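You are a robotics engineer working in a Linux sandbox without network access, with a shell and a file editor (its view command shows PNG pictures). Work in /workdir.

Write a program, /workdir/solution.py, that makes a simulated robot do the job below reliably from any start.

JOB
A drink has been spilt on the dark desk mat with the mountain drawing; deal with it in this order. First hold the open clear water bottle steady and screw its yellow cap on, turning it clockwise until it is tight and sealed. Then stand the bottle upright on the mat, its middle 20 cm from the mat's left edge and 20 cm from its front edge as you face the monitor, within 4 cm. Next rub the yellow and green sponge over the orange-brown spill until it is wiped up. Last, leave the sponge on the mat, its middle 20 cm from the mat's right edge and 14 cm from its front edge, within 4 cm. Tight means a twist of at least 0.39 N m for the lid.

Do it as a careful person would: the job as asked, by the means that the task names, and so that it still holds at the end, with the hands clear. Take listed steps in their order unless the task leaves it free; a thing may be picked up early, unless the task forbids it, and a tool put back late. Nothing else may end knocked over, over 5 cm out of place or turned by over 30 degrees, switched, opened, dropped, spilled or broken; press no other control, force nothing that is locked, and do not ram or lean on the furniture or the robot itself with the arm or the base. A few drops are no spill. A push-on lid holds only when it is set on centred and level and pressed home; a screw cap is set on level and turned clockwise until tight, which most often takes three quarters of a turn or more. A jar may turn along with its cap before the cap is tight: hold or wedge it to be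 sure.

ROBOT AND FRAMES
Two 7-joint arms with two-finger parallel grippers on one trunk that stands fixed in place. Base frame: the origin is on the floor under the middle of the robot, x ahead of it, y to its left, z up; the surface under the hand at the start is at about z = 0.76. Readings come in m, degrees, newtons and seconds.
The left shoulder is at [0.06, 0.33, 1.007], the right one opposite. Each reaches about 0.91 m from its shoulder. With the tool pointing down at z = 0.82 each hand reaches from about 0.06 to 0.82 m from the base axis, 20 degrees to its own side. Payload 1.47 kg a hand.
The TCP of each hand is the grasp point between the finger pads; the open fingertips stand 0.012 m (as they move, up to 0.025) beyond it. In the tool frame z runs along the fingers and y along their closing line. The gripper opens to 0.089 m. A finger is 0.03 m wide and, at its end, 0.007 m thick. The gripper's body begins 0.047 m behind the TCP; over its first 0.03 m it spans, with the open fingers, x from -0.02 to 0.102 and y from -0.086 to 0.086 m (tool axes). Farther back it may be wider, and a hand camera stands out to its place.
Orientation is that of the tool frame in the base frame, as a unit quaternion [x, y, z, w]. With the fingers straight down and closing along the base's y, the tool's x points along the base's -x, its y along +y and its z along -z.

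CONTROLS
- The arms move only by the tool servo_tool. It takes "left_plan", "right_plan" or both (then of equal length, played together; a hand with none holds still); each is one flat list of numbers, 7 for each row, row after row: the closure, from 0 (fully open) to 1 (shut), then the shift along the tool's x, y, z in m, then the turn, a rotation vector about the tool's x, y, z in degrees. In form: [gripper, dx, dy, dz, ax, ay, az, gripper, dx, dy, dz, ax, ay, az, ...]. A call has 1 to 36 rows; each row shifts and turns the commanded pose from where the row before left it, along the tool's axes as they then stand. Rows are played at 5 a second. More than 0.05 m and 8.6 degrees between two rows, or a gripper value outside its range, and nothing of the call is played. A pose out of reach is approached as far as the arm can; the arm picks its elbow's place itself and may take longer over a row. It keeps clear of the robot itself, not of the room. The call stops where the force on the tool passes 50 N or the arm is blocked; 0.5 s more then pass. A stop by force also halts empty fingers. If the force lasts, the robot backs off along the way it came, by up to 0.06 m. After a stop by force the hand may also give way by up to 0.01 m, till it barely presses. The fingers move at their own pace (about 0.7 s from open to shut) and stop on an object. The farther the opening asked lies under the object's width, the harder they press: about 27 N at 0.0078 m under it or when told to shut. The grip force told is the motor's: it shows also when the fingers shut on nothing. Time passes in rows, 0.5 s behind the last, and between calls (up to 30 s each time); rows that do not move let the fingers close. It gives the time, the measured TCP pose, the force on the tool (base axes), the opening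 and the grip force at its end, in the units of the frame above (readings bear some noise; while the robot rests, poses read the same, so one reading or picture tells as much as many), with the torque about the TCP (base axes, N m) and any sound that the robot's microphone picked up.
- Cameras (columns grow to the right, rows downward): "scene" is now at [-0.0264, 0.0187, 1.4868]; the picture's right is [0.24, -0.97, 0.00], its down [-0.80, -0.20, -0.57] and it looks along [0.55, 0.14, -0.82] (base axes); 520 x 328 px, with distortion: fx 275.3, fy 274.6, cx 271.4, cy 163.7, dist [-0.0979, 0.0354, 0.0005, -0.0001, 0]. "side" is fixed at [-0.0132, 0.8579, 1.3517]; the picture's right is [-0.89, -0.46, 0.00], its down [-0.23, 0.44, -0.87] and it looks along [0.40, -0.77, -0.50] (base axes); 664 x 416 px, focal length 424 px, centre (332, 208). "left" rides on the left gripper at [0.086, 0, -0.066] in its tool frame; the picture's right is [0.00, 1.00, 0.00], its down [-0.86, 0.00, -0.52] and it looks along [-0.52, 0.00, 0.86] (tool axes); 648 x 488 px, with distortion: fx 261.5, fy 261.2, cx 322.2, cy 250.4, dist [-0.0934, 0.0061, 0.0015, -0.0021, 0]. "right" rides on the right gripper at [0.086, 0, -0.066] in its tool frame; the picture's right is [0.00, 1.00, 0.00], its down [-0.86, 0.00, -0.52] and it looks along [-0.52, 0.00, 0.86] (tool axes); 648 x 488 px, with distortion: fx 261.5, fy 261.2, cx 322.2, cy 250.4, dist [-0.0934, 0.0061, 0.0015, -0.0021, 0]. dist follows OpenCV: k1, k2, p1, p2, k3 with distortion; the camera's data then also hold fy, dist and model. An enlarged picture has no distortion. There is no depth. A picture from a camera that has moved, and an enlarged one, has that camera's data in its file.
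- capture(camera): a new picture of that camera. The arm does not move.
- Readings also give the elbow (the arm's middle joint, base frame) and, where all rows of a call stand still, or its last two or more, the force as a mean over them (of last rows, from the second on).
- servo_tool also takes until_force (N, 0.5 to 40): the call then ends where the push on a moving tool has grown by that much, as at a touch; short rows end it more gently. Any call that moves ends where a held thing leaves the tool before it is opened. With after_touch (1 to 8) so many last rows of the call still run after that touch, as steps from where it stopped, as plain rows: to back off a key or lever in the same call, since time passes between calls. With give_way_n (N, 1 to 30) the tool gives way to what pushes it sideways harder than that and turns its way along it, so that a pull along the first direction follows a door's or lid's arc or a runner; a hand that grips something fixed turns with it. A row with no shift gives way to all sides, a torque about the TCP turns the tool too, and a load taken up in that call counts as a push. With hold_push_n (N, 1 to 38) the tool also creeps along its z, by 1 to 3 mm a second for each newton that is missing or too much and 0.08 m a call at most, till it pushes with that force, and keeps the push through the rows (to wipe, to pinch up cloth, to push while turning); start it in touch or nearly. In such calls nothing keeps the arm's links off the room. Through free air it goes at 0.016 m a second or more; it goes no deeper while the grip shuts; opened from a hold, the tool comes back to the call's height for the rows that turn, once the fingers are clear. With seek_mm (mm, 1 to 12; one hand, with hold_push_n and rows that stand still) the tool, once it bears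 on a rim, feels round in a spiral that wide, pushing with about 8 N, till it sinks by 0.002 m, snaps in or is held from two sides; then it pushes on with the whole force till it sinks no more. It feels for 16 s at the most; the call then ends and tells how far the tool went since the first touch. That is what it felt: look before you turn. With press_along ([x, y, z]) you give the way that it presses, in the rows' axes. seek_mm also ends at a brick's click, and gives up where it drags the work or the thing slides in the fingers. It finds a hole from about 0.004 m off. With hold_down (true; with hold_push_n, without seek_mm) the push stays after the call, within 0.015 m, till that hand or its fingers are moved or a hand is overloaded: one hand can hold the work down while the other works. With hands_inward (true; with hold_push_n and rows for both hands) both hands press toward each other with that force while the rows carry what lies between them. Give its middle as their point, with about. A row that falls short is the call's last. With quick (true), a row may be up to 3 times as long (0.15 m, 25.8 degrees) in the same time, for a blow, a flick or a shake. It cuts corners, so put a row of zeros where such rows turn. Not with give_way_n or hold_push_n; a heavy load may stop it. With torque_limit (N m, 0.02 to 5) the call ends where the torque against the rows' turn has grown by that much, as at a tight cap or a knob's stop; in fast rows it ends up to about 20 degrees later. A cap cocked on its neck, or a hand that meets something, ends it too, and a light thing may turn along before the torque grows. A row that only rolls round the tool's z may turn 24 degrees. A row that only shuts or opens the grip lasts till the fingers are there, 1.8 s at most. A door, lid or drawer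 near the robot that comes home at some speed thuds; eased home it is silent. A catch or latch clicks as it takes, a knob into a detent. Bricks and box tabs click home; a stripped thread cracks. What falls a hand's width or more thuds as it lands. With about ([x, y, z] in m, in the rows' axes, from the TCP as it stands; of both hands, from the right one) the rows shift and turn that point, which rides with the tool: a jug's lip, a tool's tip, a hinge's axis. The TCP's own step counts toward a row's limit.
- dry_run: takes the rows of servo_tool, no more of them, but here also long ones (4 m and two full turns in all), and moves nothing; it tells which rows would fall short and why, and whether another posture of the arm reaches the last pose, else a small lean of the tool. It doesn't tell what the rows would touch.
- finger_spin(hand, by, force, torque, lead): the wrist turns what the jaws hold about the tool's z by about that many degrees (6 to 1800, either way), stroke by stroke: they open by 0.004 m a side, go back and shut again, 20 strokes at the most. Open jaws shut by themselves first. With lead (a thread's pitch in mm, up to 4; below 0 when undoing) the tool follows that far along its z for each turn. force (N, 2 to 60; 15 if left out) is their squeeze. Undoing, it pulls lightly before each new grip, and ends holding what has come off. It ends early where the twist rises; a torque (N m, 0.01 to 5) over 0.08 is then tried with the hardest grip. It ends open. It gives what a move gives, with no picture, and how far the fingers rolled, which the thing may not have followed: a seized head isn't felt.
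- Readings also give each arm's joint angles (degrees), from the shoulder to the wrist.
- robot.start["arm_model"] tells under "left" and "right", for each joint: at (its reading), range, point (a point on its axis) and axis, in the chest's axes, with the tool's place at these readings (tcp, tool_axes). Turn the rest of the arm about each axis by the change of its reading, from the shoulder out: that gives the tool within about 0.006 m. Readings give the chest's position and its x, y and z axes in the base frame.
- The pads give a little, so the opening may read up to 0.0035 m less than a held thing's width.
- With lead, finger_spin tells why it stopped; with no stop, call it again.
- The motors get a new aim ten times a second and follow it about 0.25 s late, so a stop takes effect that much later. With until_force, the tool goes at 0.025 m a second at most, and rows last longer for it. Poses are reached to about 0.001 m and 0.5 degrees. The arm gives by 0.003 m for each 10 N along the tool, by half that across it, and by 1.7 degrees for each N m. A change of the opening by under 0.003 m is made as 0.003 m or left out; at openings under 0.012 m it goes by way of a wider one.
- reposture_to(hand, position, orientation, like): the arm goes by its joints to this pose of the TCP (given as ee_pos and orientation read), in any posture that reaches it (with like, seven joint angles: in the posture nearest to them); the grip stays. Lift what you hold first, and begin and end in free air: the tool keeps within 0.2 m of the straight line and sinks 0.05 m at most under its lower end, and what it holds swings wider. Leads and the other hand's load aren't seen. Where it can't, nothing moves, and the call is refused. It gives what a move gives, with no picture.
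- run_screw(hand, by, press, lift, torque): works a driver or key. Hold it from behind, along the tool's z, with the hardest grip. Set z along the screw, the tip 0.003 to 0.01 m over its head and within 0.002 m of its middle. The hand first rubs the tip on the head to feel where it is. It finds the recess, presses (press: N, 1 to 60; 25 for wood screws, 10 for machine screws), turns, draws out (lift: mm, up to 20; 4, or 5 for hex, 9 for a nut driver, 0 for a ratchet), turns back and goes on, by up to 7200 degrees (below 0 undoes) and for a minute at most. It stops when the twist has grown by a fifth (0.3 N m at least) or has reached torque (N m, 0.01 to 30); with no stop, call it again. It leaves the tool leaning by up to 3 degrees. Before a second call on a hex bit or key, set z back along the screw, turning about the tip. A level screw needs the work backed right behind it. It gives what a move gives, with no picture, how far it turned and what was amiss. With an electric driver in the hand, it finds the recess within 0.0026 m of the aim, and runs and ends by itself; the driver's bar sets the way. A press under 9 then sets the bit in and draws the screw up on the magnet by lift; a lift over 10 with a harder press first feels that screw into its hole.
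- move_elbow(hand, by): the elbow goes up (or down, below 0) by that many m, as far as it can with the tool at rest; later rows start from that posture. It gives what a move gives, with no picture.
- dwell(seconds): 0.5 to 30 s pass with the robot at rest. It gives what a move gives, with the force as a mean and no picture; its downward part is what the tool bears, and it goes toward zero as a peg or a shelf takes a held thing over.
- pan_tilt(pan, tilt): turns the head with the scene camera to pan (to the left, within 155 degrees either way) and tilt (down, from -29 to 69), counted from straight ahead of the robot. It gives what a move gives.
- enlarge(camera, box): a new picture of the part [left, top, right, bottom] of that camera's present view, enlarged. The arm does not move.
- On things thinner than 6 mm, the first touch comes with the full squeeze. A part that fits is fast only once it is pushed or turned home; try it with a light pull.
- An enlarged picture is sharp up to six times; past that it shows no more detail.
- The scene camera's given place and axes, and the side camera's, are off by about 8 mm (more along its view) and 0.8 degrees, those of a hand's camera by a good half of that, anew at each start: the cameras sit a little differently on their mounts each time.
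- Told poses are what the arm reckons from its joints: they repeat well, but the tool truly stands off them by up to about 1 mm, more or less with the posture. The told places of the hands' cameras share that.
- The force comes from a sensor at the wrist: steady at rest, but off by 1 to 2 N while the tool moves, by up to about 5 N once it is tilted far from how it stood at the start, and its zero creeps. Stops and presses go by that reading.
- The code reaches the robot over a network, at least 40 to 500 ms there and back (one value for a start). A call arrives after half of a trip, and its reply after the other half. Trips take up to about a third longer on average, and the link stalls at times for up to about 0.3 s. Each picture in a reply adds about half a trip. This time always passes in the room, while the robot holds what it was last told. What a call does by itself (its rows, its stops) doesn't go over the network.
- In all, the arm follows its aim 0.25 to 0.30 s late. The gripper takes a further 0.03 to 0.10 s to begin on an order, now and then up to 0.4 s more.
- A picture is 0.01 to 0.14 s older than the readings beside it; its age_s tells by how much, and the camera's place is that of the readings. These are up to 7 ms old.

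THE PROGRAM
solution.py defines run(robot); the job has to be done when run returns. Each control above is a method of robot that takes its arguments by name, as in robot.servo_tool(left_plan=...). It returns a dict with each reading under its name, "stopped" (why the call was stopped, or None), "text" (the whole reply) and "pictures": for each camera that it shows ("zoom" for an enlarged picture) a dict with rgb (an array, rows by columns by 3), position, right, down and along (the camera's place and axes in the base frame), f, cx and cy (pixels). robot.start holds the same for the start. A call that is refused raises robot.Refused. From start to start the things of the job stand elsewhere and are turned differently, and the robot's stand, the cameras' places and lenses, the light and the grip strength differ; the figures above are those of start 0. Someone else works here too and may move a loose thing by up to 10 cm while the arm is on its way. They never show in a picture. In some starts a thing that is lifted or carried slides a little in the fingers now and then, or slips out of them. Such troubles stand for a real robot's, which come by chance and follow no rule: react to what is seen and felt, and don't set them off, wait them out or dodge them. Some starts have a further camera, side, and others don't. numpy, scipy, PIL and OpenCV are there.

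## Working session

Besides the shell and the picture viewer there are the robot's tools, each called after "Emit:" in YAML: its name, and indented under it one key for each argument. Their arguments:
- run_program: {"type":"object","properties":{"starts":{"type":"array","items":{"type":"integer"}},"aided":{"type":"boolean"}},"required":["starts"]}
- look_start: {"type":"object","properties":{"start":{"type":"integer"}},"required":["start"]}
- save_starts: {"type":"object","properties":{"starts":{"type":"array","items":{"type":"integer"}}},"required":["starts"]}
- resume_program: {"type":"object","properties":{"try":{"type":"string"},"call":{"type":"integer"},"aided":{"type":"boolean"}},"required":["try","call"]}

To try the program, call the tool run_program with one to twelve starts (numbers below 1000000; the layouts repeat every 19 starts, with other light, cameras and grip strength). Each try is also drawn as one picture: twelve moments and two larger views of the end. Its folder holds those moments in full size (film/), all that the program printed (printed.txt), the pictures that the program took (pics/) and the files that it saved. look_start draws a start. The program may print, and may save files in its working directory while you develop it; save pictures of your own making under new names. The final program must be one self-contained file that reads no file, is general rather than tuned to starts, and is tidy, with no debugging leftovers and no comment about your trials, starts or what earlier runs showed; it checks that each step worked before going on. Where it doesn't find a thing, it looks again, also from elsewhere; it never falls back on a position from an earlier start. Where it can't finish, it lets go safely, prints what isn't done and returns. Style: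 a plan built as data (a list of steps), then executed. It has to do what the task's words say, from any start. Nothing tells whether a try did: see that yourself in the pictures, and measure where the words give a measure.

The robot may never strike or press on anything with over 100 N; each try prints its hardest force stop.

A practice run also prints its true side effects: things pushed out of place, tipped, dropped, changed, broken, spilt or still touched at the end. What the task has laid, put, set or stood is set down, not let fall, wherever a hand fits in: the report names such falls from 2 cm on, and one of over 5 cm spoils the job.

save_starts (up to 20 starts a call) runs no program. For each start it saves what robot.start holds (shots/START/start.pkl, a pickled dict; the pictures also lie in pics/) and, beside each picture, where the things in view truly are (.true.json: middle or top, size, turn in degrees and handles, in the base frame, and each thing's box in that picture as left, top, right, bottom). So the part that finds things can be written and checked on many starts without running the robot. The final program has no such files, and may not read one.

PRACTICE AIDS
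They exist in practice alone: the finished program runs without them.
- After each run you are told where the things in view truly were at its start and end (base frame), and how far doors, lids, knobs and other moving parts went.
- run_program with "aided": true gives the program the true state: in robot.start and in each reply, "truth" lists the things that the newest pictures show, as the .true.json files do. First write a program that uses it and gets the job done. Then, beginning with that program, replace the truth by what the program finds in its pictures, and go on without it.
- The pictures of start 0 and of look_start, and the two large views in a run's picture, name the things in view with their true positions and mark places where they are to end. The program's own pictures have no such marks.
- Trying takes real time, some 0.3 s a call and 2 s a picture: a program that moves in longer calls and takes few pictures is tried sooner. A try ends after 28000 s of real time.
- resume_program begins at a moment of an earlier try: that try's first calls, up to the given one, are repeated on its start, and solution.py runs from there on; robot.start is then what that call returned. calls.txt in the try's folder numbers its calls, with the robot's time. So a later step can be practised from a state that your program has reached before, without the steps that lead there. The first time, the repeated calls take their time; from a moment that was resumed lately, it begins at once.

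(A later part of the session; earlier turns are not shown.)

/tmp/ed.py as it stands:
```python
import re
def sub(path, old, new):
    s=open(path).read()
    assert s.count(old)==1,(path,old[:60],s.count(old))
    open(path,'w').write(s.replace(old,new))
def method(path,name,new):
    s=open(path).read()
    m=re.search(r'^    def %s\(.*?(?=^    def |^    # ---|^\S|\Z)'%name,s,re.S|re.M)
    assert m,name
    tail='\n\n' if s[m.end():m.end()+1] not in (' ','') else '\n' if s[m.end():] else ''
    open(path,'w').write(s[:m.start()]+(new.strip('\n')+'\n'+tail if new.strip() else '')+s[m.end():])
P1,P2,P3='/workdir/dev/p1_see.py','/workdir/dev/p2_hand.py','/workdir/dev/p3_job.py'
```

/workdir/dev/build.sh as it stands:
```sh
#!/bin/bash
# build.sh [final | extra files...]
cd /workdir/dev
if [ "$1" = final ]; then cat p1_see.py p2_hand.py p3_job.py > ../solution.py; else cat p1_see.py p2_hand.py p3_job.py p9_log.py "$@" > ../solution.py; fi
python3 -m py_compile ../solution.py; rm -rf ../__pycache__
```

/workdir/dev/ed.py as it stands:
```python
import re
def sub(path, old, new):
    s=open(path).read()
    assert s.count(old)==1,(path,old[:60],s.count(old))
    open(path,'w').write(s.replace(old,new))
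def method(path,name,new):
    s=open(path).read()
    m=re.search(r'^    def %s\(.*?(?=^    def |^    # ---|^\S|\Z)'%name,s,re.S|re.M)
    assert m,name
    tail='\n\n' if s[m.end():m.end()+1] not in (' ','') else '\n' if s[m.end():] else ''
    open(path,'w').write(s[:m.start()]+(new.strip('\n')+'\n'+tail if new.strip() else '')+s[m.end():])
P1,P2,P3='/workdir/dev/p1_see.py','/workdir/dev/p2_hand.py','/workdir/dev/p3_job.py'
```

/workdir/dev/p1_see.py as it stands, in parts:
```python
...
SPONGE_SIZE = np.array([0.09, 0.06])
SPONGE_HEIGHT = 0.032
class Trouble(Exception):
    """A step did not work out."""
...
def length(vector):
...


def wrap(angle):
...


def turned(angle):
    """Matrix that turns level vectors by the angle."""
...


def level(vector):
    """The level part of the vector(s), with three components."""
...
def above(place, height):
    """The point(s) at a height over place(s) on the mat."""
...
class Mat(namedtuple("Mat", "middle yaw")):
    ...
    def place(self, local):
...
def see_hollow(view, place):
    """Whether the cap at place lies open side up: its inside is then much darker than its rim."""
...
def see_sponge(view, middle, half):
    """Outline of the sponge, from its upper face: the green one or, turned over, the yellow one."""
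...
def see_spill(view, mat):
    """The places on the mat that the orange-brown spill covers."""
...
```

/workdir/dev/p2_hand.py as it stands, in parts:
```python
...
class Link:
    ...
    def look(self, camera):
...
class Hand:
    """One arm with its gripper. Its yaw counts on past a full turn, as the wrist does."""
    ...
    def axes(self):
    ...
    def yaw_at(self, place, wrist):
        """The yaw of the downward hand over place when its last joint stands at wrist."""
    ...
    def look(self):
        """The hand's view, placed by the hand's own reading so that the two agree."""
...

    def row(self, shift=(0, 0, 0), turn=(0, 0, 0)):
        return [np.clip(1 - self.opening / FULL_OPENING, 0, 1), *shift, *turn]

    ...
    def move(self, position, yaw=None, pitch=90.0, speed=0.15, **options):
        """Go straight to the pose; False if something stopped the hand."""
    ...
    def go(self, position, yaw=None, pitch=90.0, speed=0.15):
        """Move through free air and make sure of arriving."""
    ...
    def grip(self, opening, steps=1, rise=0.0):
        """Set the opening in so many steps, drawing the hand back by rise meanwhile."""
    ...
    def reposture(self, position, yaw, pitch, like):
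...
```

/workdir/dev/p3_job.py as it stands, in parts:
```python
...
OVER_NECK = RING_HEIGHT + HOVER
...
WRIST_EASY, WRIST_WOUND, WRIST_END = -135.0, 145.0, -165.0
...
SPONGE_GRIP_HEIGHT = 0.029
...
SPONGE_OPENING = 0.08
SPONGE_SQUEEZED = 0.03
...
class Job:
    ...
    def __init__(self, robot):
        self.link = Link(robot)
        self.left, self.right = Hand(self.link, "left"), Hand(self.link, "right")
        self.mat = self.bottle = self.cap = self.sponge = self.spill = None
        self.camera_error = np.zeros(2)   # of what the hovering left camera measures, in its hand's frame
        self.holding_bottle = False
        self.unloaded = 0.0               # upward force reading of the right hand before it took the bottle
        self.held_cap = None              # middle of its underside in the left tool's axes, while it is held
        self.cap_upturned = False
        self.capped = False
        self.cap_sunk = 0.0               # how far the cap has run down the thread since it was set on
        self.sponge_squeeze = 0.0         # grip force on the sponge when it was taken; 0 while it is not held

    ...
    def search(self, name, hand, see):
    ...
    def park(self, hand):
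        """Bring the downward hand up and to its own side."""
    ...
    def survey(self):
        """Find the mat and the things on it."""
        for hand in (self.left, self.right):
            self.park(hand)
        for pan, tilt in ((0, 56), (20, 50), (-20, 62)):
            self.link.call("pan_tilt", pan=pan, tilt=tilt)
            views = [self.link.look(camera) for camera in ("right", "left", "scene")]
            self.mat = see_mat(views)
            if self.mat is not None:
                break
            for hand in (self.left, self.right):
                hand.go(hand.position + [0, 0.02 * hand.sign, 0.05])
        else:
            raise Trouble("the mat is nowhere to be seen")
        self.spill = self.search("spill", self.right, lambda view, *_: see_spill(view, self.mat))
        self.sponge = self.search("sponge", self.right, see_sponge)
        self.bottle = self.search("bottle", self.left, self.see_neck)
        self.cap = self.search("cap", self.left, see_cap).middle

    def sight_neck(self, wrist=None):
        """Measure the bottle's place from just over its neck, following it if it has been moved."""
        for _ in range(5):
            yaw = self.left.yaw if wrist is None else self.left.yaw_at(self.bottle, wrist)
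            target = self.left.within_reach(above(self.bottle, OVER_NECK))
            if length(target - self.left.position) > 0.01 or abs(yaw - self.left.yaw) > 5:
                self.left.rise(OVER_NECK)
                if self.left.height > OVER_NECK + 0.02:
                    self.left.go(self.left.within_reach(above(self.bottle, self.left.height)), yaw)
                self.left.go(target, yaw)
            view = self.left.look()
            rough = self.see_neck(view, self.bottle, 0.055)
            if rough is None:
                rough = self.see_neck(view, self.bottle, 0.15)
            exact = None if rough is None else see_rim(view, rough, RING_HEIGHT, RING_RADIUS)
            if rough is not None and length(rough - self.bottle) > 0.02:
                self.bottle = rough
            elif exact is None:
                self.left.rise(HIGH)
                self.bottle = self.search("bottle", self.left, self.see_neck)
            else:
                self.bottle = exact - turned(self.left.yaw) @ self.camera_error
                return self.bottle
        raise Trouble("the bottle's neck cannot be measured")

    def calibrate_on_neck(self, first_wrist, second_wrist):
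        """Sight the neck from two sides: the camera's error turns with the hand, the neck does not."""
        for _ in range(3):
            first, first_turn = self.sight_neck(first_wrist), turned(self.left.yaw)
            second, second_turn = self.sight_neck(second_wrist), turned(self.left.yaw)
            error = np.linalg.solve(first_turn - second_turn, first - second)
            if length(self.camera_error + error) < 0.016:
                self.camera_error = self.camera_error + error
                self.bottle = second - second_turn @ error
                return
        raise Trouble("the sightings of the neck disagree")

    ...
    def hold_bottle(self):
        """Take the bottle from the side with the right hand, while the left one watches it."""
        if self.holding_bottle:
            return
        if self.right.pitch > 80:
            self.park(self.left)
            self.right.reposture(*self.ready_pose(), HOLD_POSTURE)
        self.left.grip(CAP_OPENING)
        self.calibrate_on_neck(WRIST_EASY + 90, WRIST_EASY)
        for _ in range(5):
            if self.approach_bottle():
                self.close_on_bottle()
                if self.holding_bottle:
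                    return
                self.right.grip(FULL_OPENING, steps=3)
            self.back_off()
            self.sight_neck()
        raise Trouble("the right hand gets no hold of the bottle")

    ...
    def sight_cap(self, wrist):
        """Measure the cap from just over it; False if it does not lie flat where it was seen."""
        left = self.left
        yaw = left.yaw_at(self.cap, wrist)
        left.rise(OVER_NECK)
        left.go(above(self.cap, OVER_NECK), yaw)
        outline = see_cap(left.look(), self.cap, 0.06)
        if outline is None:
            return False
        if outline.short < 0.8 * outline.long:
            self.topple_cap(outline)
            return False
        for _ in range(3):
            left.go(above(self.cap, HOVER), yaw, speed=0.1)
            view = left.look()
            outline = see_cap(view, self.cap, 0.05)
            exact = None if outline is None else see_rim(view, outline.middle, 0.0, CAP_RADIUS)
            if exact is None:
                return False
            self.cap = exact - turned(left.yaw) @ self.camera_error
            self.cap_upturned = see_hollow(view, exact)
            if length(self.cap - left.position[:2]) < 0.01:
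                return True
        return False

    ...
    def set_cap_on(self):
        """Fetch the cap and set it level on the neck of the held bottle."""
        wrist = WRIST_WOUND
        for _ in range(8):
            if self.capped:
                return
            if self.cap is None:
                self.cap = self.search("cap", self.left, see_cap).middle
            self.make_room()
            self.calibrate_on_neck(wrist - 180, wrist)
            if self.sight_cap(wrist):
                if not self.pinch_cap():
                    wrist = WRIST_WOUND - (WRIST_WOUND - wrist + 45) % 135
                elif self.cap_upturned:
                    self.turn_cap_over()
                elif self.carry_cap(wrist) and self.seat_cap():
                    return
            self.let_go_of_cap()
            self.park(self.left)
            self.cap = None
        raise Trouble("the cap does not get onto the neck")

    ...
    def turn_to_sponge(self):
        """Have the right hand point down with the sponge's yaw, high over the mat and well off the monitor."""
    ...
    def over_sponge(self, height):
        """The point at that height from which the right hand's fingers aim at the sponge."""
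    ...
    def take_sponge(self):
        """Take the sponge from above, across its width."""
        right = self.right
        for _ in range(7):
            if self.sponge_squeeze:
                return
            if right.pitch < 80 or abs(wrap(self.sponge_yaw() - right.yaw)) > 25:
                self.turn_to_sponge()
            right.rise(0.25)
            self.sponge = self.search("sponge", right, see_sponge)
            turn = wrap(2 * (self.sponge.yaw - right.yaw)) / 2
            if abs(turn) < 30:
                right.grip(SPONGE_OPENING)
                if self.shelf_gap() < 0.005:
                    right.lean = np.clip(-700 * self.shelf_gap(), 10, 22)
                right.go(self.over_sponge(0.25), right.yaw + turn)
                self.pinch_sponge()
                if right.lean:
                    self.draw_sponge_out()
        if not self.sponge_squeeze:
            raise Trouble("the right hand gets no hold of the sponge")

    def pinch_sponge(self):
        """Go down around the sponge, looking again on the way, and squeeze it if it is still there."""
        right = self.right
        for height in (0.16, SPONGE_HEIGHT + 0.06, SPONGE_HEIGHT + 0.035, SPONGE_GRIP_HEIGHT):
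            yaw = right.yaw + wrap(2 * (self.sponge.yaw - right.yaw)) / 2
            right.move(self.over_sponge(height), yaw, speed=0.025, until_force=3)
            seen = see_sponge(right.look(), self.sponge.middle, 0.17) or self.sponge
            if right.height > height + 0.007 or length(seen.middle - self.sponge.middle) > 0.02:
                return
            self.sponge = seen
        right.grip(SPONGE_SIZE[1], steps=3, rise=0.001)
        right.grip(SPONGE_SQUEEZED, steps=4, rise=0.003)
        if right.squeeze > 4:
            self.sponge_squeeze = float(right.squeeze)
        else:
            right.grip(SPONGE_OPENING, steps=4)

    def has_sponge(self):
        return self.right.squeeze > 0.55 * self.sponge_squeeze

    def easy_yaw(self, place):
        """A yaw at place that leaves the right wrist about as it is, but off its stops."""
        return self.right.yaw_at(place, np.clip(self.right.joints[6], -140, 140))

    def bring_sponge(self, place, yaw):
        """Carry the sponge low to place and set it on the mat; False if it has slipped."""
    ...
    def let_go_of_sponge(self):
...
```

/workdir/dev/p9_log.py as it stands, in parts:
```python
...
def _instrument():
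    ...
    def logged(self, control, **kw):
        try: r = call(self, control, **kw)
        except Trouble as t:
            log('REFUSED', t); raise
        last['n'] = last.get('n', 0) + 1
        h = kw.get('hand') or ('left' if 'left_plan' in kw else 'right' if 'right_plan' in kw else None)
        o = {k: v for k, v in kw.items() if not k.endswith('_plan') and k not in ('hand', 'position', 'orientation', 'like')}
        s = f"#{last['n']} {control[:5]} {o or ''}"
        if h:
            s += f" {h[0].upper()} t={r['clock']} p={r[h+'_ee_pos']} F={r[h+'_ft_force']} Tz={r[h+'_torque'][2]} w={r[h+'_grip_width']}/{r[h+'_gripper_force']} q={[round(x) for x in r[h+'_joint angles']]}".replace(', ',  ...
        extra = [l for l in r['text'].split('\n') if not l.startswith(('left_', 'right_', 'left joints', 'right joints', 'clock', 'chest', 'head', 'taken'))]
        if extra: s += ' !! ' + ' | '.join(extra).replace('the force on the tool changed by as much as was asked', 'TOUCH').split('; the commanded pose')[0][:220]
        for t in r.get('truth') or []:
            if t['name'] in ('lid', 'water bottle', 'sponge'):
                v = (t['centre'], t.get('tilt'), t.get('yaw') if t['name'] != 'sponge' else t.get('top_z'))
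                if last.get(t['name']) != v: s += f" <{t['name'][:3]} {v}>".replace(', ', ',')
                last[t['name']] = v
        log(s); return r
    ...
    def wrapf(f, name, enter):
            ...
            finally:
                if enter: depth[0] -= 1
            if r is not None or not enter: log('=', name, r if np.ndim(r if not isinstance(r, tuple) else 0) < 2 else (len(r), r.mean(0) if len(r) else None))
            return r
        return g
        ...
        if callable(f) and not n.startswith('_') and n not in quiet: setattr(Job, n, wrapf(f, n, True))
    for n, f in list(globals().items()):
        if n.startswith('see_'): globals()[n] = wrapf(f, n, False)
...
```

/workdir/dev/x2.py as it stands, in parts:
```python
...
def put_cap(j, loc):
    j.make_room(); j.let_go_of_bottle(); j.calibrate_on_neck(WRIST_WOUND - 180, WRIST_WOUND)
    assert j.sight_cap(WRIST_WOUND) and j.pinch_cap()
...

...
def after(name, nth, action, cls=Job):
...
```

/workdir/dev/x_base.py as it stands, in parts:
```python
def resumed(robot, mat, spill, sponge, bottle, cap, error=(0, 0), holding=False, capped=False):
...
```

```bash
cd /workdir/dev; cp p3_job.py p3_v16.bak; cp p2_hand.py p2_v16.bak; python3 - <<'E'
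exec(open('ed.py').read())
sub(P2,'''    def row(self,''','''    def calibrate(self, sight, first_wrist, second_wrist):
        """Sight a thing from two sides, correct the camera's mount and give the thing's place.

        The camera's error turns with the hand, the thing does not.
        """
        for _ in range(4):
            first, first_turn = sight(first_wrist), turned(self.yaw)
            second, second_turn = sight(second_wrist), turned(self.yaw)
            error = second_turn @ np.linalg.solve(first_turn - second_turn, first - second)
            if length(error) < 0.025:
                self.mount -= self.axes.inv().apply(level(error))
            if length(error) < 0.012:
                return second - error
        raise Trouble(f"the sightings of the {self.side} camera disagree")

    def row(self,''')
method(P3,'calibrate_on_neck','')
sub(P3,"        self.camera_error = np.zeros(2)   # of what the hovering left camera measures, in its hand's frame\n","")
sub(P3,'''                self.bottle = exact - turned(self.left.yaw) @ self.camera_error
                return self.bottle''','''                self.bottle = exact
                return exact''')
sub(P3,"self.cap = exact - turned(left.yaw) @ self.camera_error\n            self.cap_upturned = see_hollow(view, exact)","self.cap, self.cap_upturned = exact, see_hollow(view, exact)")
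sub(P3,"self.calibrate_on_neck(WRIST_EASY + 90, WRIST_EASY)","self.bottle = self.left.calibrate(self.sight_neck, WRIST_EASY + 90, WRIST_EASY)")
sub(P3,"self.calibrate_on_neck(wrist - 180, wrist)","self.bottle = self.left.calibrate(self.sight_neck, wrist - 180, wrist)")
sub(P3,'''        self.sponge = self.search("sponge", self.right, see_sponge)
        self.bottle = self.search("bottle", self.left, self.see_neck)
        self.cap = self.search("cap", self.left, see_cap).middle
''','''        self.right.calibrate(self.sight_spill, WRIST_EASY + 180, WRIST_EASY)
        self.park(self.right)
        self.sponge = self.search("sponge", self.right, see_sponge)
        self.bottle = self.search("bottle", self.left, self.see_neck)
        self.cap = self.search("cap", self.left, see_cap).middle

    def sight_spill(self, wrist):
        """Measure the spill from straight above it and give its middle."""
        middle = self.spill.mean(axis=0)
        self.right.go(above(middle, OVER_NECK + 0.02), self.right.yaw_at(middle, wrist))
        spill = see_spill(self.right.look(), self.mat)
        if spill is not None:
            self.spill = spill
        return self.spill.mean(axis=0)
''')
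method(P3,'pinch_sponge','''
    def pinch_sponge(self):
        """Go down around the sponge, looking again on the way, and squeeze it if it is still there."""
        right = self.right
        for height in (0.16, SPONGE_HEIGHT + 0.06, SPONGE_HEIGHT + 0.035, SPONGE_GRIP_HEIGHT):
            yaw = right.yaw + wrap(2 * (self.sponge.yaw - right.yaw)) / 2
            rest = right.torque
            right.move(self.over_sponge(height), yaw, speed=0.025, until_force=3)
            seen = see_sponge(right.look(), self.sponge.middle, 0.17) or self.sponge
            if length(seen.middle - self.sponge.middle) > 0.02:
                return
            if right.height > height + 0.003 + 0.012 * np.radians(right.lean):
                # If one finger has come down on the sponge, aim farther toward that finger from now on.
                tipping = right.axes.inv().apply(right.torque - rest)[0]
                if height == SPONGE_GRIP_HEIGHT and abs(tipping) > 0.04:
                    right.mount[1] -= 0.005 * np.sign(tipping)
                return
            self.sponge = seen
        right.grip(SPONGE_SIZE[1], steps=3, rise=0.001)
        right.grip(SPONGE_SQUEEZED, steps=4, rise=0.003)
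        if right.squeeze > 4:
            self.sponge_squeeze = float(right.squeeze)
        else:
            right.grip(SPONGE_OPENING, steps=4)
''')
sub('x2.py',"j.calibrate_on_neck(WRIST_WOUND - 180, WRIST_WOUND)","j.left.calibrate(j.sight_neck, WRIST_WOUND - 180, WRIST_WOUND)")
sub('p9_log.py',"Tz={r[h+'_torque'][2]} ","Tz={r[h+'_torque'][2]} Txy={r[h+'_torque'][:2]} ")
sub('p9_log.py',"    for n, f in list(globals().items()):","    Hand.calibrate = wrapf(Hand.calibrate, 'calibrate', True)\n    for n, f in list(globals().items()):")
E
grep -n "camera_error\|calibrate" p*.py x*.py; cat x_base.py x1.py; grep -n "= see_mat\|> stand_bottle$" ../runs/016_start15/log.txt; sed -n 166,170p ../runs/016_start15/calls.txt | cut -c1-150
```

```text
p2_hand.py:107:    def calibrate(self, sight, first_wrist, second_wrist):
p3_job.py:101:        self.right.calibrate(self.sight_spill, WRIST_EASY + 180, WRIST_EASY)
p3_job.py:187:        self.bottle = self.left.calibrate(self.sight_neck, WRIST_EASY + 90, WRIST_EASY)
p3_job.py:452:            self.bottle = self.left.calibrate(self.sight_neck, wrist - 180, wrist)
p9_log.py:45:    Hand.calibrate = wrapf(Hand.calibrate, 'calibrate', True)
x2.py:7:    j.make_room(); j.let_go_of_bottle(); j.left.calibrate(j.sight_neck, WRIST_WOUND - 180, WRIST_WOUND)
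x2.py:41:    Job.sight_neck = g; after('calibrate_on_neck', 1, shift)
x_base.py:13:    job.camera_error = np.array(error, float); job.holding_bottle = holding; job.capped = capped


def resumed(robot, mat, spill, sponge, bottle, cap, error=(0, 0), holding=False, capped=False):
    pics = {}
    for c in ('left', 'right'):
        r = robot.capture(camera=c); pics.update(r['pictures'])
    robot.start.update(r); robot.start['pictures'] = pics
    job = Job(robot)
    job.mat = Mat(np.array(mat[:2]), mat[2])
    g = grid(spill, 0.04, 0.002).reshape(-1, 2); job.spill = g[length(g - spill) < 0.038]
    job.sponge = Box(np.array(sponge[:2]), sponge[2], *SPONGE_SIZE)
    job.bottle = np.array(bottle); job.cap = None if cap is None else np.array(cap)
    job.camera_error = np.array(error, float); job.holding_bottle = holding; job.capped = capped
    if holding: job.right.opening = 0.0
    return job


def run(robot):
    job = resumed(robot, (0.468, -0.004, -0.5), (0.4069, -0.0712), (0.5605, -0.0985, 77.5), (0.5574, 0.1179), None, holding=True)
    tip = Job.tip_cap; n = [0]
    def once(self, a, b):
        r = tip(self, a, b); n[0] += 1
        if n[0] == 1:
            for yaw in (90, 120, 150, 180, 225, 270):
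                self.left.go(above(self.cap, OVER_NECK), yaw); see_cap(self.left.look(), self.cap, 0.06)
            return False
        return r
    Job.tip_cap = once
    try:
        job.set_cap_on()
    except Trouble as t: print(t)
12:  = see_mat Mat(middle=array([0.42 , 0.048]), yaw=np.float64(-0.5))
141:  = see_mat Mat(middle=array([0.42 , 0.044]), yaw=np.float64(-0.5))
286:> stand_bottle
166 272.8 s capture
167 274.6 s servo_tool
168 276.4 s servo_tool
169 277.5 s reposture_to
170 279.8 s reposture_to
```

```bash
cd /workdir/dev; cat > x4.py <<'E'


def run(robot):
    job = resumed(robot, (0.42, 0.044, -0.5), (0.3489, -0.0178), (0.4728, -0.0796, 55.3), (0.423, 0.293), None, capped=True)
    job.take_sponge(); print(job.right.mount, job.sponge_squeeze)
    job.let_go_of_sponge(); job.turn_to_sponge(); job.park(job.right)
    for i in range(2):
        job.right.calibrate(job.sight_spill, WRIST_EASY + 180, WRIST_EASY); print(job.right.mount)
    job.take_sponge(); print(job.right.mount, job.sponge_squeeze); job.let_go_of_sponge()
    m = job.right.mount.copy()
    for off in (-0.007, -0.018):
        job.right.mount = m + [0, off, 0]
        job.take_sponge(); print(off, job.right.mount, job.sponge_squeeze); job.let_go_of_sponge(); job.right.look()
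E
./build.sh x_base.py x4.py
```

```text
(no output)
```

Emit:
resume_program:
  try: "016_start15"
  call: 170
  aided: true

```text
start 15: the program ran to its end; ended at 500 s after 119 calls; force stops 0; side effects: sponge was laid on the spill, not wiped over it; picture: runs/017_start15/film.png
truly, at the start (base frame, m): water bottle middle [0.305, 0.114, 0.87], turned -172.0 degrees; desk mat top [0.37, 0.06, 0.763], turned -90.0 degrees; sponge middle [0.477, -0.086, 0.779]; headphone level knob middle [0.584, -0.166, 0.942], turned to 0.0 degrees (shut 0.0, open 270.0); monitor screen middle [0.689, 0.13, 1.184], turned to -0.0 degrees (shut 0.0, open 14.0); amplifier volume knob middle [0.591, 0.332, 0.902], turned to 0.0 degrees (shut 0.0, open 270.0); computer power button middle [0.589, -0.285, 0.979], slid to -0.0 (shut 0.0, open 0.002); monitor power button middle [0.691, -0.196, 1.046], slid to -0.0 (shut 0.0, open 0.002); input button middle [0.591, -0.166, 0.898], slid to -0.0 (shut 0.0, open 0.002); amplifier valve middle [0.67, 0.296, 0.966], turned -90.0 degrees; headphone amplifier middle [0.67, -0.137, 0.94], turned -90.0 degrees; audio converter middle [0.671, -0.133, 0.897], turned -90.0 degrees; lid middle [0.35, 0.2, 0.77], turned -90.0 degrees; valve amplifier middle [0.677, 0.358, 0.906], turned -90.0 degrees; portable drive middle [0.682, 0.228, 0.895], turned -90.0 degrees; remote control middle [0.628, 0.244, 0.826], turned -90.0 degrees
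truly, at the end (base frame, m): water bottle middle [0.423, 0.293, 0.87], turned -171.0 degrees; desk mat top [0.37, 0.06, 0.763], turned -90.0 degrees; sponge middle [0.489, -0.091, 0.779]; headphone amplifier power switch middle [0.585, -0.117, 0.94], turned to -0.0 degrees (shut 0.0, open 34.0); headphone gain switch middle [0.585, -0.137, 0.94], turned to -0.0 degrees (shut 0.0, open 34.0); headphone level knob middle [0.584, -0.166, 0.942], turned to 0.0 degrees (shut 0.0, open 270.0); input button middle [0.591, -0.166, 0.898], slid to -0.0 (shut 0.0, open 0.002); headphone amplifier middle [0.67, -0.137, 0.94], turned -90.0 degrees; lid middle [0.423, 0.293, 0.973], turned -26.0 degrees; audio converter middle [0.671, -0.133, 0.897], turned -90.0 degrees; computer power button middle [0.589, -0.285, 0.979], slid to -0.0 (shut 0.0, open 0.002); monitor power button middle [0.691, -0.196, 1.046], slid to -0.0 (shut 0.0, open 0.002); remote control middle [0.628, -0.004, 0.826], turned -90.0 degrees; watch puck middle [0.545, -0.226, 0.793], turned to 0.0 degrees (shut 0.0, open 88.0); organiser tray middle [0.647, 0.004, 0.825], turned -90.0 degrees; desk mat middle [0.411, 0.045, 0.762], turned -90.0 degrees
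truly, parts that move: headphone level knob turns from 0 (shut) to 270 (open) degrees: 0 at the start, 0 to 0 on the way, 0 at the end; monitor screen turns from 0 (shut) to 14 (open) degrees: -0 at the start, -0 to -0 on the way, -0 at the end; amplifier volume knob turns from 0 (shut) to 270 (open) degrees: 0 at the start, 0 to 0 on the way, 0 at the end; computer power button slides from 0 (shut) to 2 (open) mm: -0 at the start, -0 to -0 on the way, -0 at the end; monitor power button slides from 0 (shut) to 2 (open) mm: -0 at the start, -0 to -0 on the way, -0 at the end; input button slides from 0 (shut) to 2 (open) mm: -0 at the start, -0 to -0 on the way, -0 at the end; monitor turntable turns from 0 (shut) to 6 (open) degrees: 0 at the start, 0 to 0 on the way, 0 at the end; watch puck turns from 0 (shut) to 88 (open) degrees: 0 at the start, 0 to 0 on the way, 0 at the end
[ 0.0862 -0.0046 -0.0665] 13.0
[ 0.0905 -0.0074 -0.0665]
[ 0.0903 -0.0074 -0.0665]
[ 0.0903 -0.0074 -0.0665] 12.3
-0.007 [ 0.0903 -0.0144 -0.0665] 13.0
-0.018 [ 0.0903 -0.0154 -0.0665] 13.1
```

```bash
cd /workdir; L=runs/017_start15/log.txt; grep -E "sight_spill|TOUCH|<spo|> take_sponge|> pinch" $L | grep -v "> sight" | sed -E 's/ q=\[[^]]*\]//; s/<(wat|lid)[^>]*>//g; s/ +/ /g' | cut -c1-210; grep -A8 "> pinch_sponge" $L | grep -E "see_sponge" | sed -E 's/.*array\((.*)\), yaw=(.....).*/\1 \2/' | tr '\n' ';'; ls runs/017_start15/pics | wc -l
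```

```text
> take_sponge
 #1 captu {'camera': 'right'} <spo ([0.477,-0.086,0.779],None,0.795)> 
 > pinch_sponge
 #10 servo {'until_force': 3} R t=297.4 p=[0.4714,-0.0795,0.8013] F=[1.4,-0.8,2.4] Tz=0.0 Txy=[0.02,-0.01] w=0.0799/1.2 !! stopped in row 8 (right hand): TOUCH <spo ([0.478,-0.087,0.78],None,0.798)>
 #12 servo R t=300.2 p=[0.4718,-0.0796,1.0129] F=[0.7,-0.2,-0.1] Tz=-0.02 Txy=[0.04,0.09] w=0.0797/0.0 <spo ([0.476,-0.086,0.779],None,0.795)>
 > pinch_sponge
 #24 servo R t=319.2 p=[0.4754,-0.0833,0.7935] F=[1.6,-0.6,1.7] Tz=-0.01 Txy=[-0.01,0.04] w=0.0608/2.5 <spo ([0.475,-0.084,0.779],None,0.795)>
 #25 servo R t=321.5 p=[0.4755,-0.0826,0.7984] F=[0.8,-0.9,4.4] Tz=-0.01 Txy=[-0.04,0.04] w=0.0335/13.0 <spo ([0.475,-0.084,0.78],None,0.796)>
 #26 servo {'until_force': 3} R t=322.6 p=[0.4757,-0.0829,0.7968] F=[0.4,-0.4,6.7] Tz=-0.01 Txy=[-0.06,0.05] w=0.034/13.5 <spo ([0.475,-0.084,0.779],None,0.796)>
 #27 servo R t=327.0 p=[0.4762,-0.0824,0.7975] F=[0.5,-0.1,0.1] Tz=-0.01 Txy=[0.02,0.08] w=0.0888/0.1 <spo ([0.475,-0.083,0.779],None,0.795)>
 = sight_spill [ 0.3478 -0.0254]
 = sight_spill [ 0.3563 -0.0195]
 = sight_spill [ 0.3527 -0.0224]
 = sight_spill [ 0.3522 -0.0223]
> take_sponge
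 > pinch_sponge
 #56 servo R t=395.3 p=[0.4739,-0.0845,0.7985] F=[0.4,-0.8,3.1] Tz=-0.01 Txy=[0.05,0.02] w=0.034/12.3 <spo ([0.475,-0.083,0.78],None,0.796)>
 #58 servo R t=399.8 p=[0.4743,-0.0845,0.7986] F=[-0.1,0.0,0.0] Tz=-0.01 Txy=[0.01,-0.02] w=0.0888/0.0 <spo ([0.475,-0.082,0.779],None,0.795)>
> take_sponge
 > pinch_sponge
 #71 servo R t=421.7 p=[0.4788,-0.0878,0.7946] F=[-1.5,1.5,2.7] Tz=0.0 Txy=[0.1,0.06] w=0.0608/2.8 <spo ([0.479,-0.085,0.779],None,0.795)>
 #72 servo R t=424.4 p=[0.4803,-0.088,0.7996] F=[-1.7,1.0,5.7] Tz=-0.02 Txy=[0.1,0.08] w=0.0335/13.0 <spo ([0.481,-0.086,0.78],None,0.796)>
 #73 servo {'until_force': 3} R t=426.1 p=[0.4806,-0.0875,0.7997] F=[-2.0,0.2,5.0] Tz=-0.01 Txy=[0.14,0.07] w=0.0335/12.7 !! stopped in row 3 (right hand): TOUCH
 #74 servo R t=430.1 p=[0.481,-0.0879,0.7997] F=[0.0,-0.4,0.2] Tz=-0.03 Txy=[0.09,0.0] w=0.0888/0.0 <spo ([0.482,-0.087,0.779],None,0.795)>
> take_sponge
 > pinch_sponge
 #86 servo {'until_force': 3} R t=449.0 p=[0.4965,-0.0987,0.8064] F=[-0.7,-0.4,2.4] Tz=0.0 Txy=[0.12,0.07] w=0.0799/1.2 !! stopped in row 7 (right hand): TOUCH <spo ([0.482,-0.086,0.779],None,0.796)>
 #88 servo R t=451.6 p=[0.4956,-0.0993,1.0132] F=[-0.4,-0.1,0.1] Tz=-0.03 Txy=[0.04,-0.07] w=0.0799/0.1 <spo ([0.482,-0.087,0.779],None,0.795)>
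 > pinch_sponge
 #98 servo {'until_force': 3} R t=467.6 p=[0.4912,-0.0953,0.804] F=[-0.8,0.3,2.4] Tz=-0.02 Txy=[0.1,0.03] w=0.0799/1.0 !! stopped in row 8 (right hand): TOUCH <spo ([0.482,-0.086,0.78],None,0.797)>
 #100 servo R t=470.2 p=[0.4909,-0.0958,1.0132] F=[-0.2,-0.4,0.1] Tz=-0.02 Txy=[0.07,-0.01] w=0.0799/0.0 <spo ([0.482,-0.087,0.779],None,0.795)>
 > pinch_sponge
 #112 servo R t=488.7 p=[0.4869,-0.0918,0.7941] F=[-2.7,1.2,2.9] Tz=-0.01 Txy=[0.14,0.06] w=0.0613/2.6 <spo ([0.487,-0.089,0.779],None,0.795)>
 #113 servo R t=491.5 p=[0.4876,-0.0917,0.7989] F=[-2.5,0.2,6.1] Tz=-0.01 Txy=[0.14,0.02] w=0.0335/13.1 <spo ([0.488,-0.09,0.78],None,0.796)>
 #114 servo {'until_force': 3} R t=492.6 p=[0.4882,-0.0916,0.7978] F=[-2.8,0.6,7.7] Tz=-0.02 Txy=[0.16,0.02] w=0.0335/13.4 <spo ([0.488,-0.09,0.779],None,0.796)>
 #115 servo R t=497.0 p=[0.488,-0.0918,0.7991] F=[-0.3,-0.2,0.0] Tz=-0.03 Txy=[0.06,-0.05] w=0.0888/0.1 <spo ([0.489,-0.091,0.779],None,0.795)>
[ 0.4723, -0.078 ] 55.00;[ 0.4716, -0.0787] 55.00;[ 0.4768, -0.0813] 54.78;[ 0.4757, -0.0821] 54.68;[ 0.4752, -0.0835] 54.46;[ 0.4737, -0.084 ] 54.68;[ 0.4807, -0.0868] 54.16;[ 0.4796, -0.088 ] 54.46;[ 0.4971, -0.0972] 54.16;[ 0.4966, -0.0982] 54.46;[ 0.4931, -0.0944] 54.16;[ 0.4924, -0.0953] 54.46;[ 0.489 , -0.0911] 54.78;[ 0.488 , -0.0922] 55.00;86
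```

```bash
cd /workdir; python3 dev/sum.py runs/016_* | cut -c1-330; dev/build.sh final; awk 'length>120{print FILENAME": "FNR": "length}' solution.py; python3 - <<'E'
import re,ast
s=open('/workdir/solution.py').read(); t=ast.parse(s)
names=set()
for n in ast.walk(t):
    if isinstance(n,(ast.FunctionDef,ast.ClassDef)): names.add(n.name)
    if isinstance(n,ast.Name) and isinstance(n.ctx,ast.Store): names.add(n.id)
    if isinstance(n,ast.Attribute) and isinstance(n.ctx,ast.Store): names.add(n.attr)
    if isinstance(n,ast.alias): names.add(n.asname or n.name)
    if isinstance(n,ast.arg): names.add(n.arg)
print([n for n in names if len(re.findall(r'\b%s\b'%n,s))<2])
E
for d in runs/009_* runs/010_* runs/014_* runs/016_*; do python3 dev/sum.py $d | grep -o "Tz [^]]*]" ; done | sort -k3 | tr '\n' ' '
```

```text
016_start0 {'approach_bot': 2, 'stand_bottle': 2, 'sight_cap': 2, 'pinch_cap': 2} seek 0 Tz 0.59 ['25.2'] film [0] None [('see_sponge', 2)] T 0 set()
016_start1 {'approach_bot': 2, 'stand_bottle': 3, 'sight_cap': 2, 'pinch_cap': 2} seek 0 Tz 0.55 ['27.7'] film [0] None [('see_sponge', 3)] T 0 set()
016_start11 {'sight_cap': 2, 'pinch_sponge': 3, 'rub': 3} seek 1 Tz 0.5 ['26.0'] film [0] None [('see_sponge', 2), ('see_ring', 1), ('see_cap', 1)] T 0 {'the left tool went since the first touch: [, , -] | stopped in row  (l'}
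016_start15 {'approach_bot': 2, 'stand_bottle': 3, 'pinch_sponge': 26} seek 0 Tz 0.54 ['25.6'] film [] None [('see_sponge', 3)] T 6 {'stopped in row  (right hand): the held thing left the tool'}
016_start16 {'approach_bot': 3, 'stand_bottle': 2, 'pinch_sponge': 3} seek 0 Tz 0.52 ['26.3'] film [0] None [('see_sponge', 2)] T 0 set()
016_start17 {'approach_bot': 4, 'pinch_sponge': 2, 'rub': 2} seek 0 Tz 0.53 ['25.4'] film [0] None [('see_sponge', 2), ('see_spill', 1)] T 6 set()
016_start18 {'approach_bot': 2, 'stand_bottle': 3} seek 0 Tz 0.57 ['26.1'] film [0] None [('see_sponge', 5)] T 0 set()
016_start3 {'stand_bottle': 3, 'pinch_sponge': 2} seek 0 Tz 0.51 ['26.1'] film [0] None [('see_sponge', 6)] T 0 set()
016_start5 {'approach_bot': 2, 'stand_bottle': 3} seek 0 Tz 0.52 ['25.7'] film [0] None [('see_sponge', 5)] T 0 set()
016_start7 {'stand_bottle': 2, 'pinch_sponge': 2} seek 0 Tz 0.55 ['26.5'] film [0] None [('see_sponge', 2)] T 0 set()
016_start8 {'approach_bot': 2, 'stand_bottle': 2, 'sight_cap': 2, 'pinch_cap': 2} seek 0 Tz 0.54 ['26.0'] film [0] None [('see_sponge', 2)] T 0 set()
016_start9 {'approach_bot': 2, 'stand_bottle': 2} seek 0 Tz 0.59 ['26.3'] film [0] None [('see_sponge', 2)] T 0 set()
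solution.py: 489: 122
[]
Tz 0.62 ['1.7'] Tz 0.54 ['2.4'] Tz 0.59 ['25.2'] Tz 0.53 ['25.4'] Tz 0.55 ['25.5'] Tz 0.54 ['25.6'] Tz 0.52 ['25.7'] Tz 0.63 ['25.7'] Tz 0.53 ['25.8'] Tz 0.54 ['25.8'] Tz 0.55 ['25.9'] Tz 0.6 ['25.9'] Tz 0.61 ['25.9'] Tz 0.48 ['26.0'] Tz 0.5 ['26.0'] Tz 0.54 ['26.0'] Tz 0.54 ['26.0'] Tz 0.51 ['26.1'] Tz 0.54 ['26.1'] Tz 0.57 ['26.1'] Tz 0.57 ['26.1'] Tz 0.49 ['26.2'] Tz 0.51 ['26.2'] Tz 0.51 ['26.2'] Tz 0.52 ['26.2'] Tz 0.52 ['26.2'] Tz 0.52 ['26.3'] Tz 0.52 ['26.3'] Tz 0.53 ['26.3'] Tz 0.54 ['26.3'] Tz 0.59 ['26.3'] Tz 0.5 ['26.4'] Tz 0.5 ['26.4'] Tz 0.51 ['26.4'] Tz 0.52 ['26.4'] Tz 0.52 ['26.4'] Tz 0.62 ['26.4'] Tz 0.55 ['26.5'] Tz 0.56 ['26.6'] Tz 0.58 ['26.6'] Tz 0.58 ['26.6'] Tz 0.56 ['26.7'] Tz 0.56 ['26.7'] Tz 0.58 ['26.8'] Tz 0.5 ['27.0'] Tz 0.49 ['27.2'] Tz 0.55 ['27.7'] Tz 0.55 ['28.1'] 
```

```bash
cd /workdir; L=runs/016_start15/log.txt; n=$(grep -n "held thing left" $L | head -1 | cut -d: -f1); sed -n "$((n-12)),$((n+14))p" $L | sed -E 's/ q=\[[^]]*\]//; s/<(wat|lid)[^>]*>//g; s/ +/ /g' | cut -c1-230; echo ....; tail -n 32 $L | sed -E 's/ q=\[[^]]*\]//; s/<(wat|lid)[^>]*>//g; s/ +/ /g' | cut -c1-200; sed -n 489p solution.py
```

```text
 = see_sponge Box(middle=array([ 0.4668, -0.0793]), yaw=48.57633590698242, long=0.0940825958251953, short=0.06371416854858399)
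 #399 servo {'until_force': 3} R t=646.4 p=[0.4672,-0.0793,0.8301] F=[-0.3,-0.1,0.7] Tz=-0.01 w=0.0797/0.0
 #400 captu {'camera': 'right'}
 = see_sponge Box(middle=array([ 0.4661, -0.0803]), yaw=48.36646270751953, long=0.0939244384765625, short=0.06303152847290039)
 #401 servo {'until_force': 3} R t=649.1 p=[0.4682,-0.0809,0.7986] F=[0.7,-0.3,2.6] Tz=-0.02 w=0.0805/1.4 !! stopped in row 9 (right hand): TOUCH <spo ([0.473,-0.088,0.782],None,0.801)>
 #402 captu {'camera': 'right'}
 = see_sponge Box(middle=array([ 0.4696, -0.0795]), yaw=47.91083526611328, long=0.101045654296875, short=0.062228897094726565)
 #403 servo R t=651.7 p=[0.47,-0.0817,0.801] F=[2.2,-2.0,5.2] Tz=-0.03 w=0.0608/3.2 <spo ([0.471,-0.086,0.779],None,0.795)>
 #404 servo R t=654.4 p=[0.4696,-0.0806,0.8066] F=[0.8,-1.7,8.9] Tz=-0.02 w=0.0327/9.8 <spo ([0.471,-0.085,0.779],None,0.797)>
 > rub
 > bring_sponge
 #405 servo R t=655.5 p=[0.4688,-0.08,0.8096] F=[-0.4,-0.3,7.0] Tz=-0.02 w=0.0316/5.3 <spo ([0.472,-0.086,0.78],None,0.8)>
 #406 servo R t=658.1 p=[0.4204,-0.0442,0.8174] F=[-1.0,-0.9,8.2] Tz=-0.06 w=0.0297/0.8 !! stopped in row 7 (right hand): the held thing left the tool <spo ([0.444,-0.057,0.788],None,0.824)>
 = bring_sponge False
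 = rub False
 > let_go_of_sponge
 #407 servo {'until_force': 3} R t=659.7 p=[0.421,-0.0433,0.8165] F=[-0.6,-0.7,8.4] Tz=-0.06 w=0.0297/0.4 !! stopped in row 5 (right hand): TOUCH <spo ([0.445,-0.057,0.788],None,0.824)>
 #408 servo R t=663.7 p=[0.4218,-0.0428,0.8174] F=[-0.2,-0.7,2.5] Tz=-0.08 w=0.0888/1.3 <spo ([0.47,-0.06,0.792],None,0.827)>
 #409 servo R t=666.0 p=[0.4242,-0.0446,1.0077] F=[-0.3,0.3,0.2] Tz=-0.03 w=0.0883/0.0 <spo ([0.492,-0.068,0.779],None,0.795)>
 > take_sponge
 > turn_to_sponge
 #410 servo R t=667.5 p=[0.4246,-0.0446,1.0832] F=[-0.6,0.2,0.0] Tz=-0.04 w=0.0883/0.1
 #411 repos R t=672.1 p=[0.3699,-0.1804,1.103] F=[-0.6,0.4,0.1] Tz=-0.02 w=0.0883/0.0
 > search
 #412 captu {'camera': 'right'}
 = see_sponge Box(middle=array([ 0.5 , -0.0742]), yaw=90.0, long=0.0945, short=0.066)
 = search Box(middle=array([ 0.5 , -0.0742]), yaw=90.0, long=0.0945, short=0.066)
....
 #481 servo {'until_force': 3} R t=784.7 p=[0.5012,-0.0678,0.8015] F=[-1.2,0.6,2.1] Tz=0.0 w=0.0799/1.2 !! stopped in row 8 (right hand): TOUCH <spo ([0.492,-0.068,0.78],None,0.799)>
 #482 captu {'camera': 'right'} <spo ([0.492,-0.068,0.78],None,0.798)>
 = see_sponge Box(middle=array([ 0.4975, -0.0685]), yaw=90.0, long=0.096, short=0.0675)
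 #483 servo R t=787.4 p=[0.5015,-0.0676,1.0119] F=[-0.8,0.4,-0.1] Tz=-0.02 w=0.0797/0.1 <spo ([0.493,-0.068,0.779],None,0.795)>
 > search
 #484 captu {'camera': 'right'}
 = see_sponge Box(middle=array([ 0.5015, -0.0712]), yaw=90.0, long=0.0945, short=0.066)
 = search Box(middle=array([ 0.5015, -0.0712]), yaw=90.0, long=0.0945, short=0.066)
 #485 servo R t=789.0 p=[0.5015,-0.0676,1.0115] F=[-0.8,0.5,-0.2] Tz=-0.01 w=0.0797/0.1
 > shelf_gap
 = shelf_gap 0.01032596165285335
 #486 servo R t=790.1 p=[0.5012,-0.0712,1.0129] F=[-0.8,0.9,-0.1] Tz=-0.02 w=0.0797/0.1
 > pinch_sponge
 #487 servo {'until_force': 3} R t=794.6 p=[0.5016,-0.0709,0.9232] F=[-0.8,0.7,0.1] Tz=-0.01 w=0.0797/0.1
 #488 captu {'camera': 'right'}
 = see_sponge Box(middle=array([ 0.5018, -0.0703]), yaw=90.0, long=0.093, short=0.0645)
 #489 servo {'until_force': 3} R t=798.6 p=[0.5015,-0.0708,0.8546] F=[-0.7,0.4,0.1] Tz=0.0 w=0.0797/0.0
 #490 captu {'camera': 'right'}
 = see_sponge Box(middle=array([ 0.5021, -0.0691]), yaw=91.59114038944244, long=0.09354723358154297, short=0.06339220809936523)
 #491 servo {'until_force': 3} R t=800.8 p=[0.502,-0.0699,0.8303] F=[-0.6,0.7,-0.4] Tz=0.0 w=0.0797/0.0
 #492 captu {'camera': 'right'}
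 = see_sponge Box(middle=array([ 0.5016, -0.0681]), yaw=90.0, long=0.093, short=0.06300003051757813)
 #493 servo {'until_force': 3} R t=803.3 p=[0.5016,-0.0688,0.8036] F=[-1.4,0.3,1.5] Tz=-0.01 w=0.0799/1.1 !! stopped in row 8 (right hand): TOUCH <spo ([0.492,-0.068,0.78],None,0.797)>
 #494 captu {'camera': 'right'}
 = see_sponge Box(middle=array([ 0.4981, -0.0679]), yaw=90.0, long=0.0945, short=0.069)
 TROUBLE the right hand gets no hold of the sponge
 TROUBLE the right hand gets no hold of the sponge
> let_go
 > let_go_of_cap
 > let_go_of_bottle
 > let_go_of_sponge
 #495 servo R t=805.8 p=[0.5021,-0.0693,1.0129] F=[-0.7,0.8,-0.2] Tz=0.0 w=0.0797/0.1 <spo ([0.493,-0.068,0.779],None,0.795)>
        self.reposture(position, yaw, 90.0, (-self.sign * outward, -15, 0, 115, 0, 85, self.sign * (yaw - outward) - 180))
```

```bash
cd /workdir/dev; python3 - <<'E'
exec(open('ed.py').read())
sub(P2,"        self.reposture(position, yaw, 90.0, (-self.sign * outward, -15, 0, 115, 0, 85, self.sign * (yaw - outward) - 180))","        wrist = self.sign * (yaw - outward) - 180\n        self.reposture(position, yaw, 90.0, (-self.sign * outward, -15, 0, 115, 0, 85, wrist))")
sub('x2.py',"after('calibrate_on_neck', 1, shift)","after('sight_neck', 2, shift)")
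E
./build.sh
```

```text
(no output)
```

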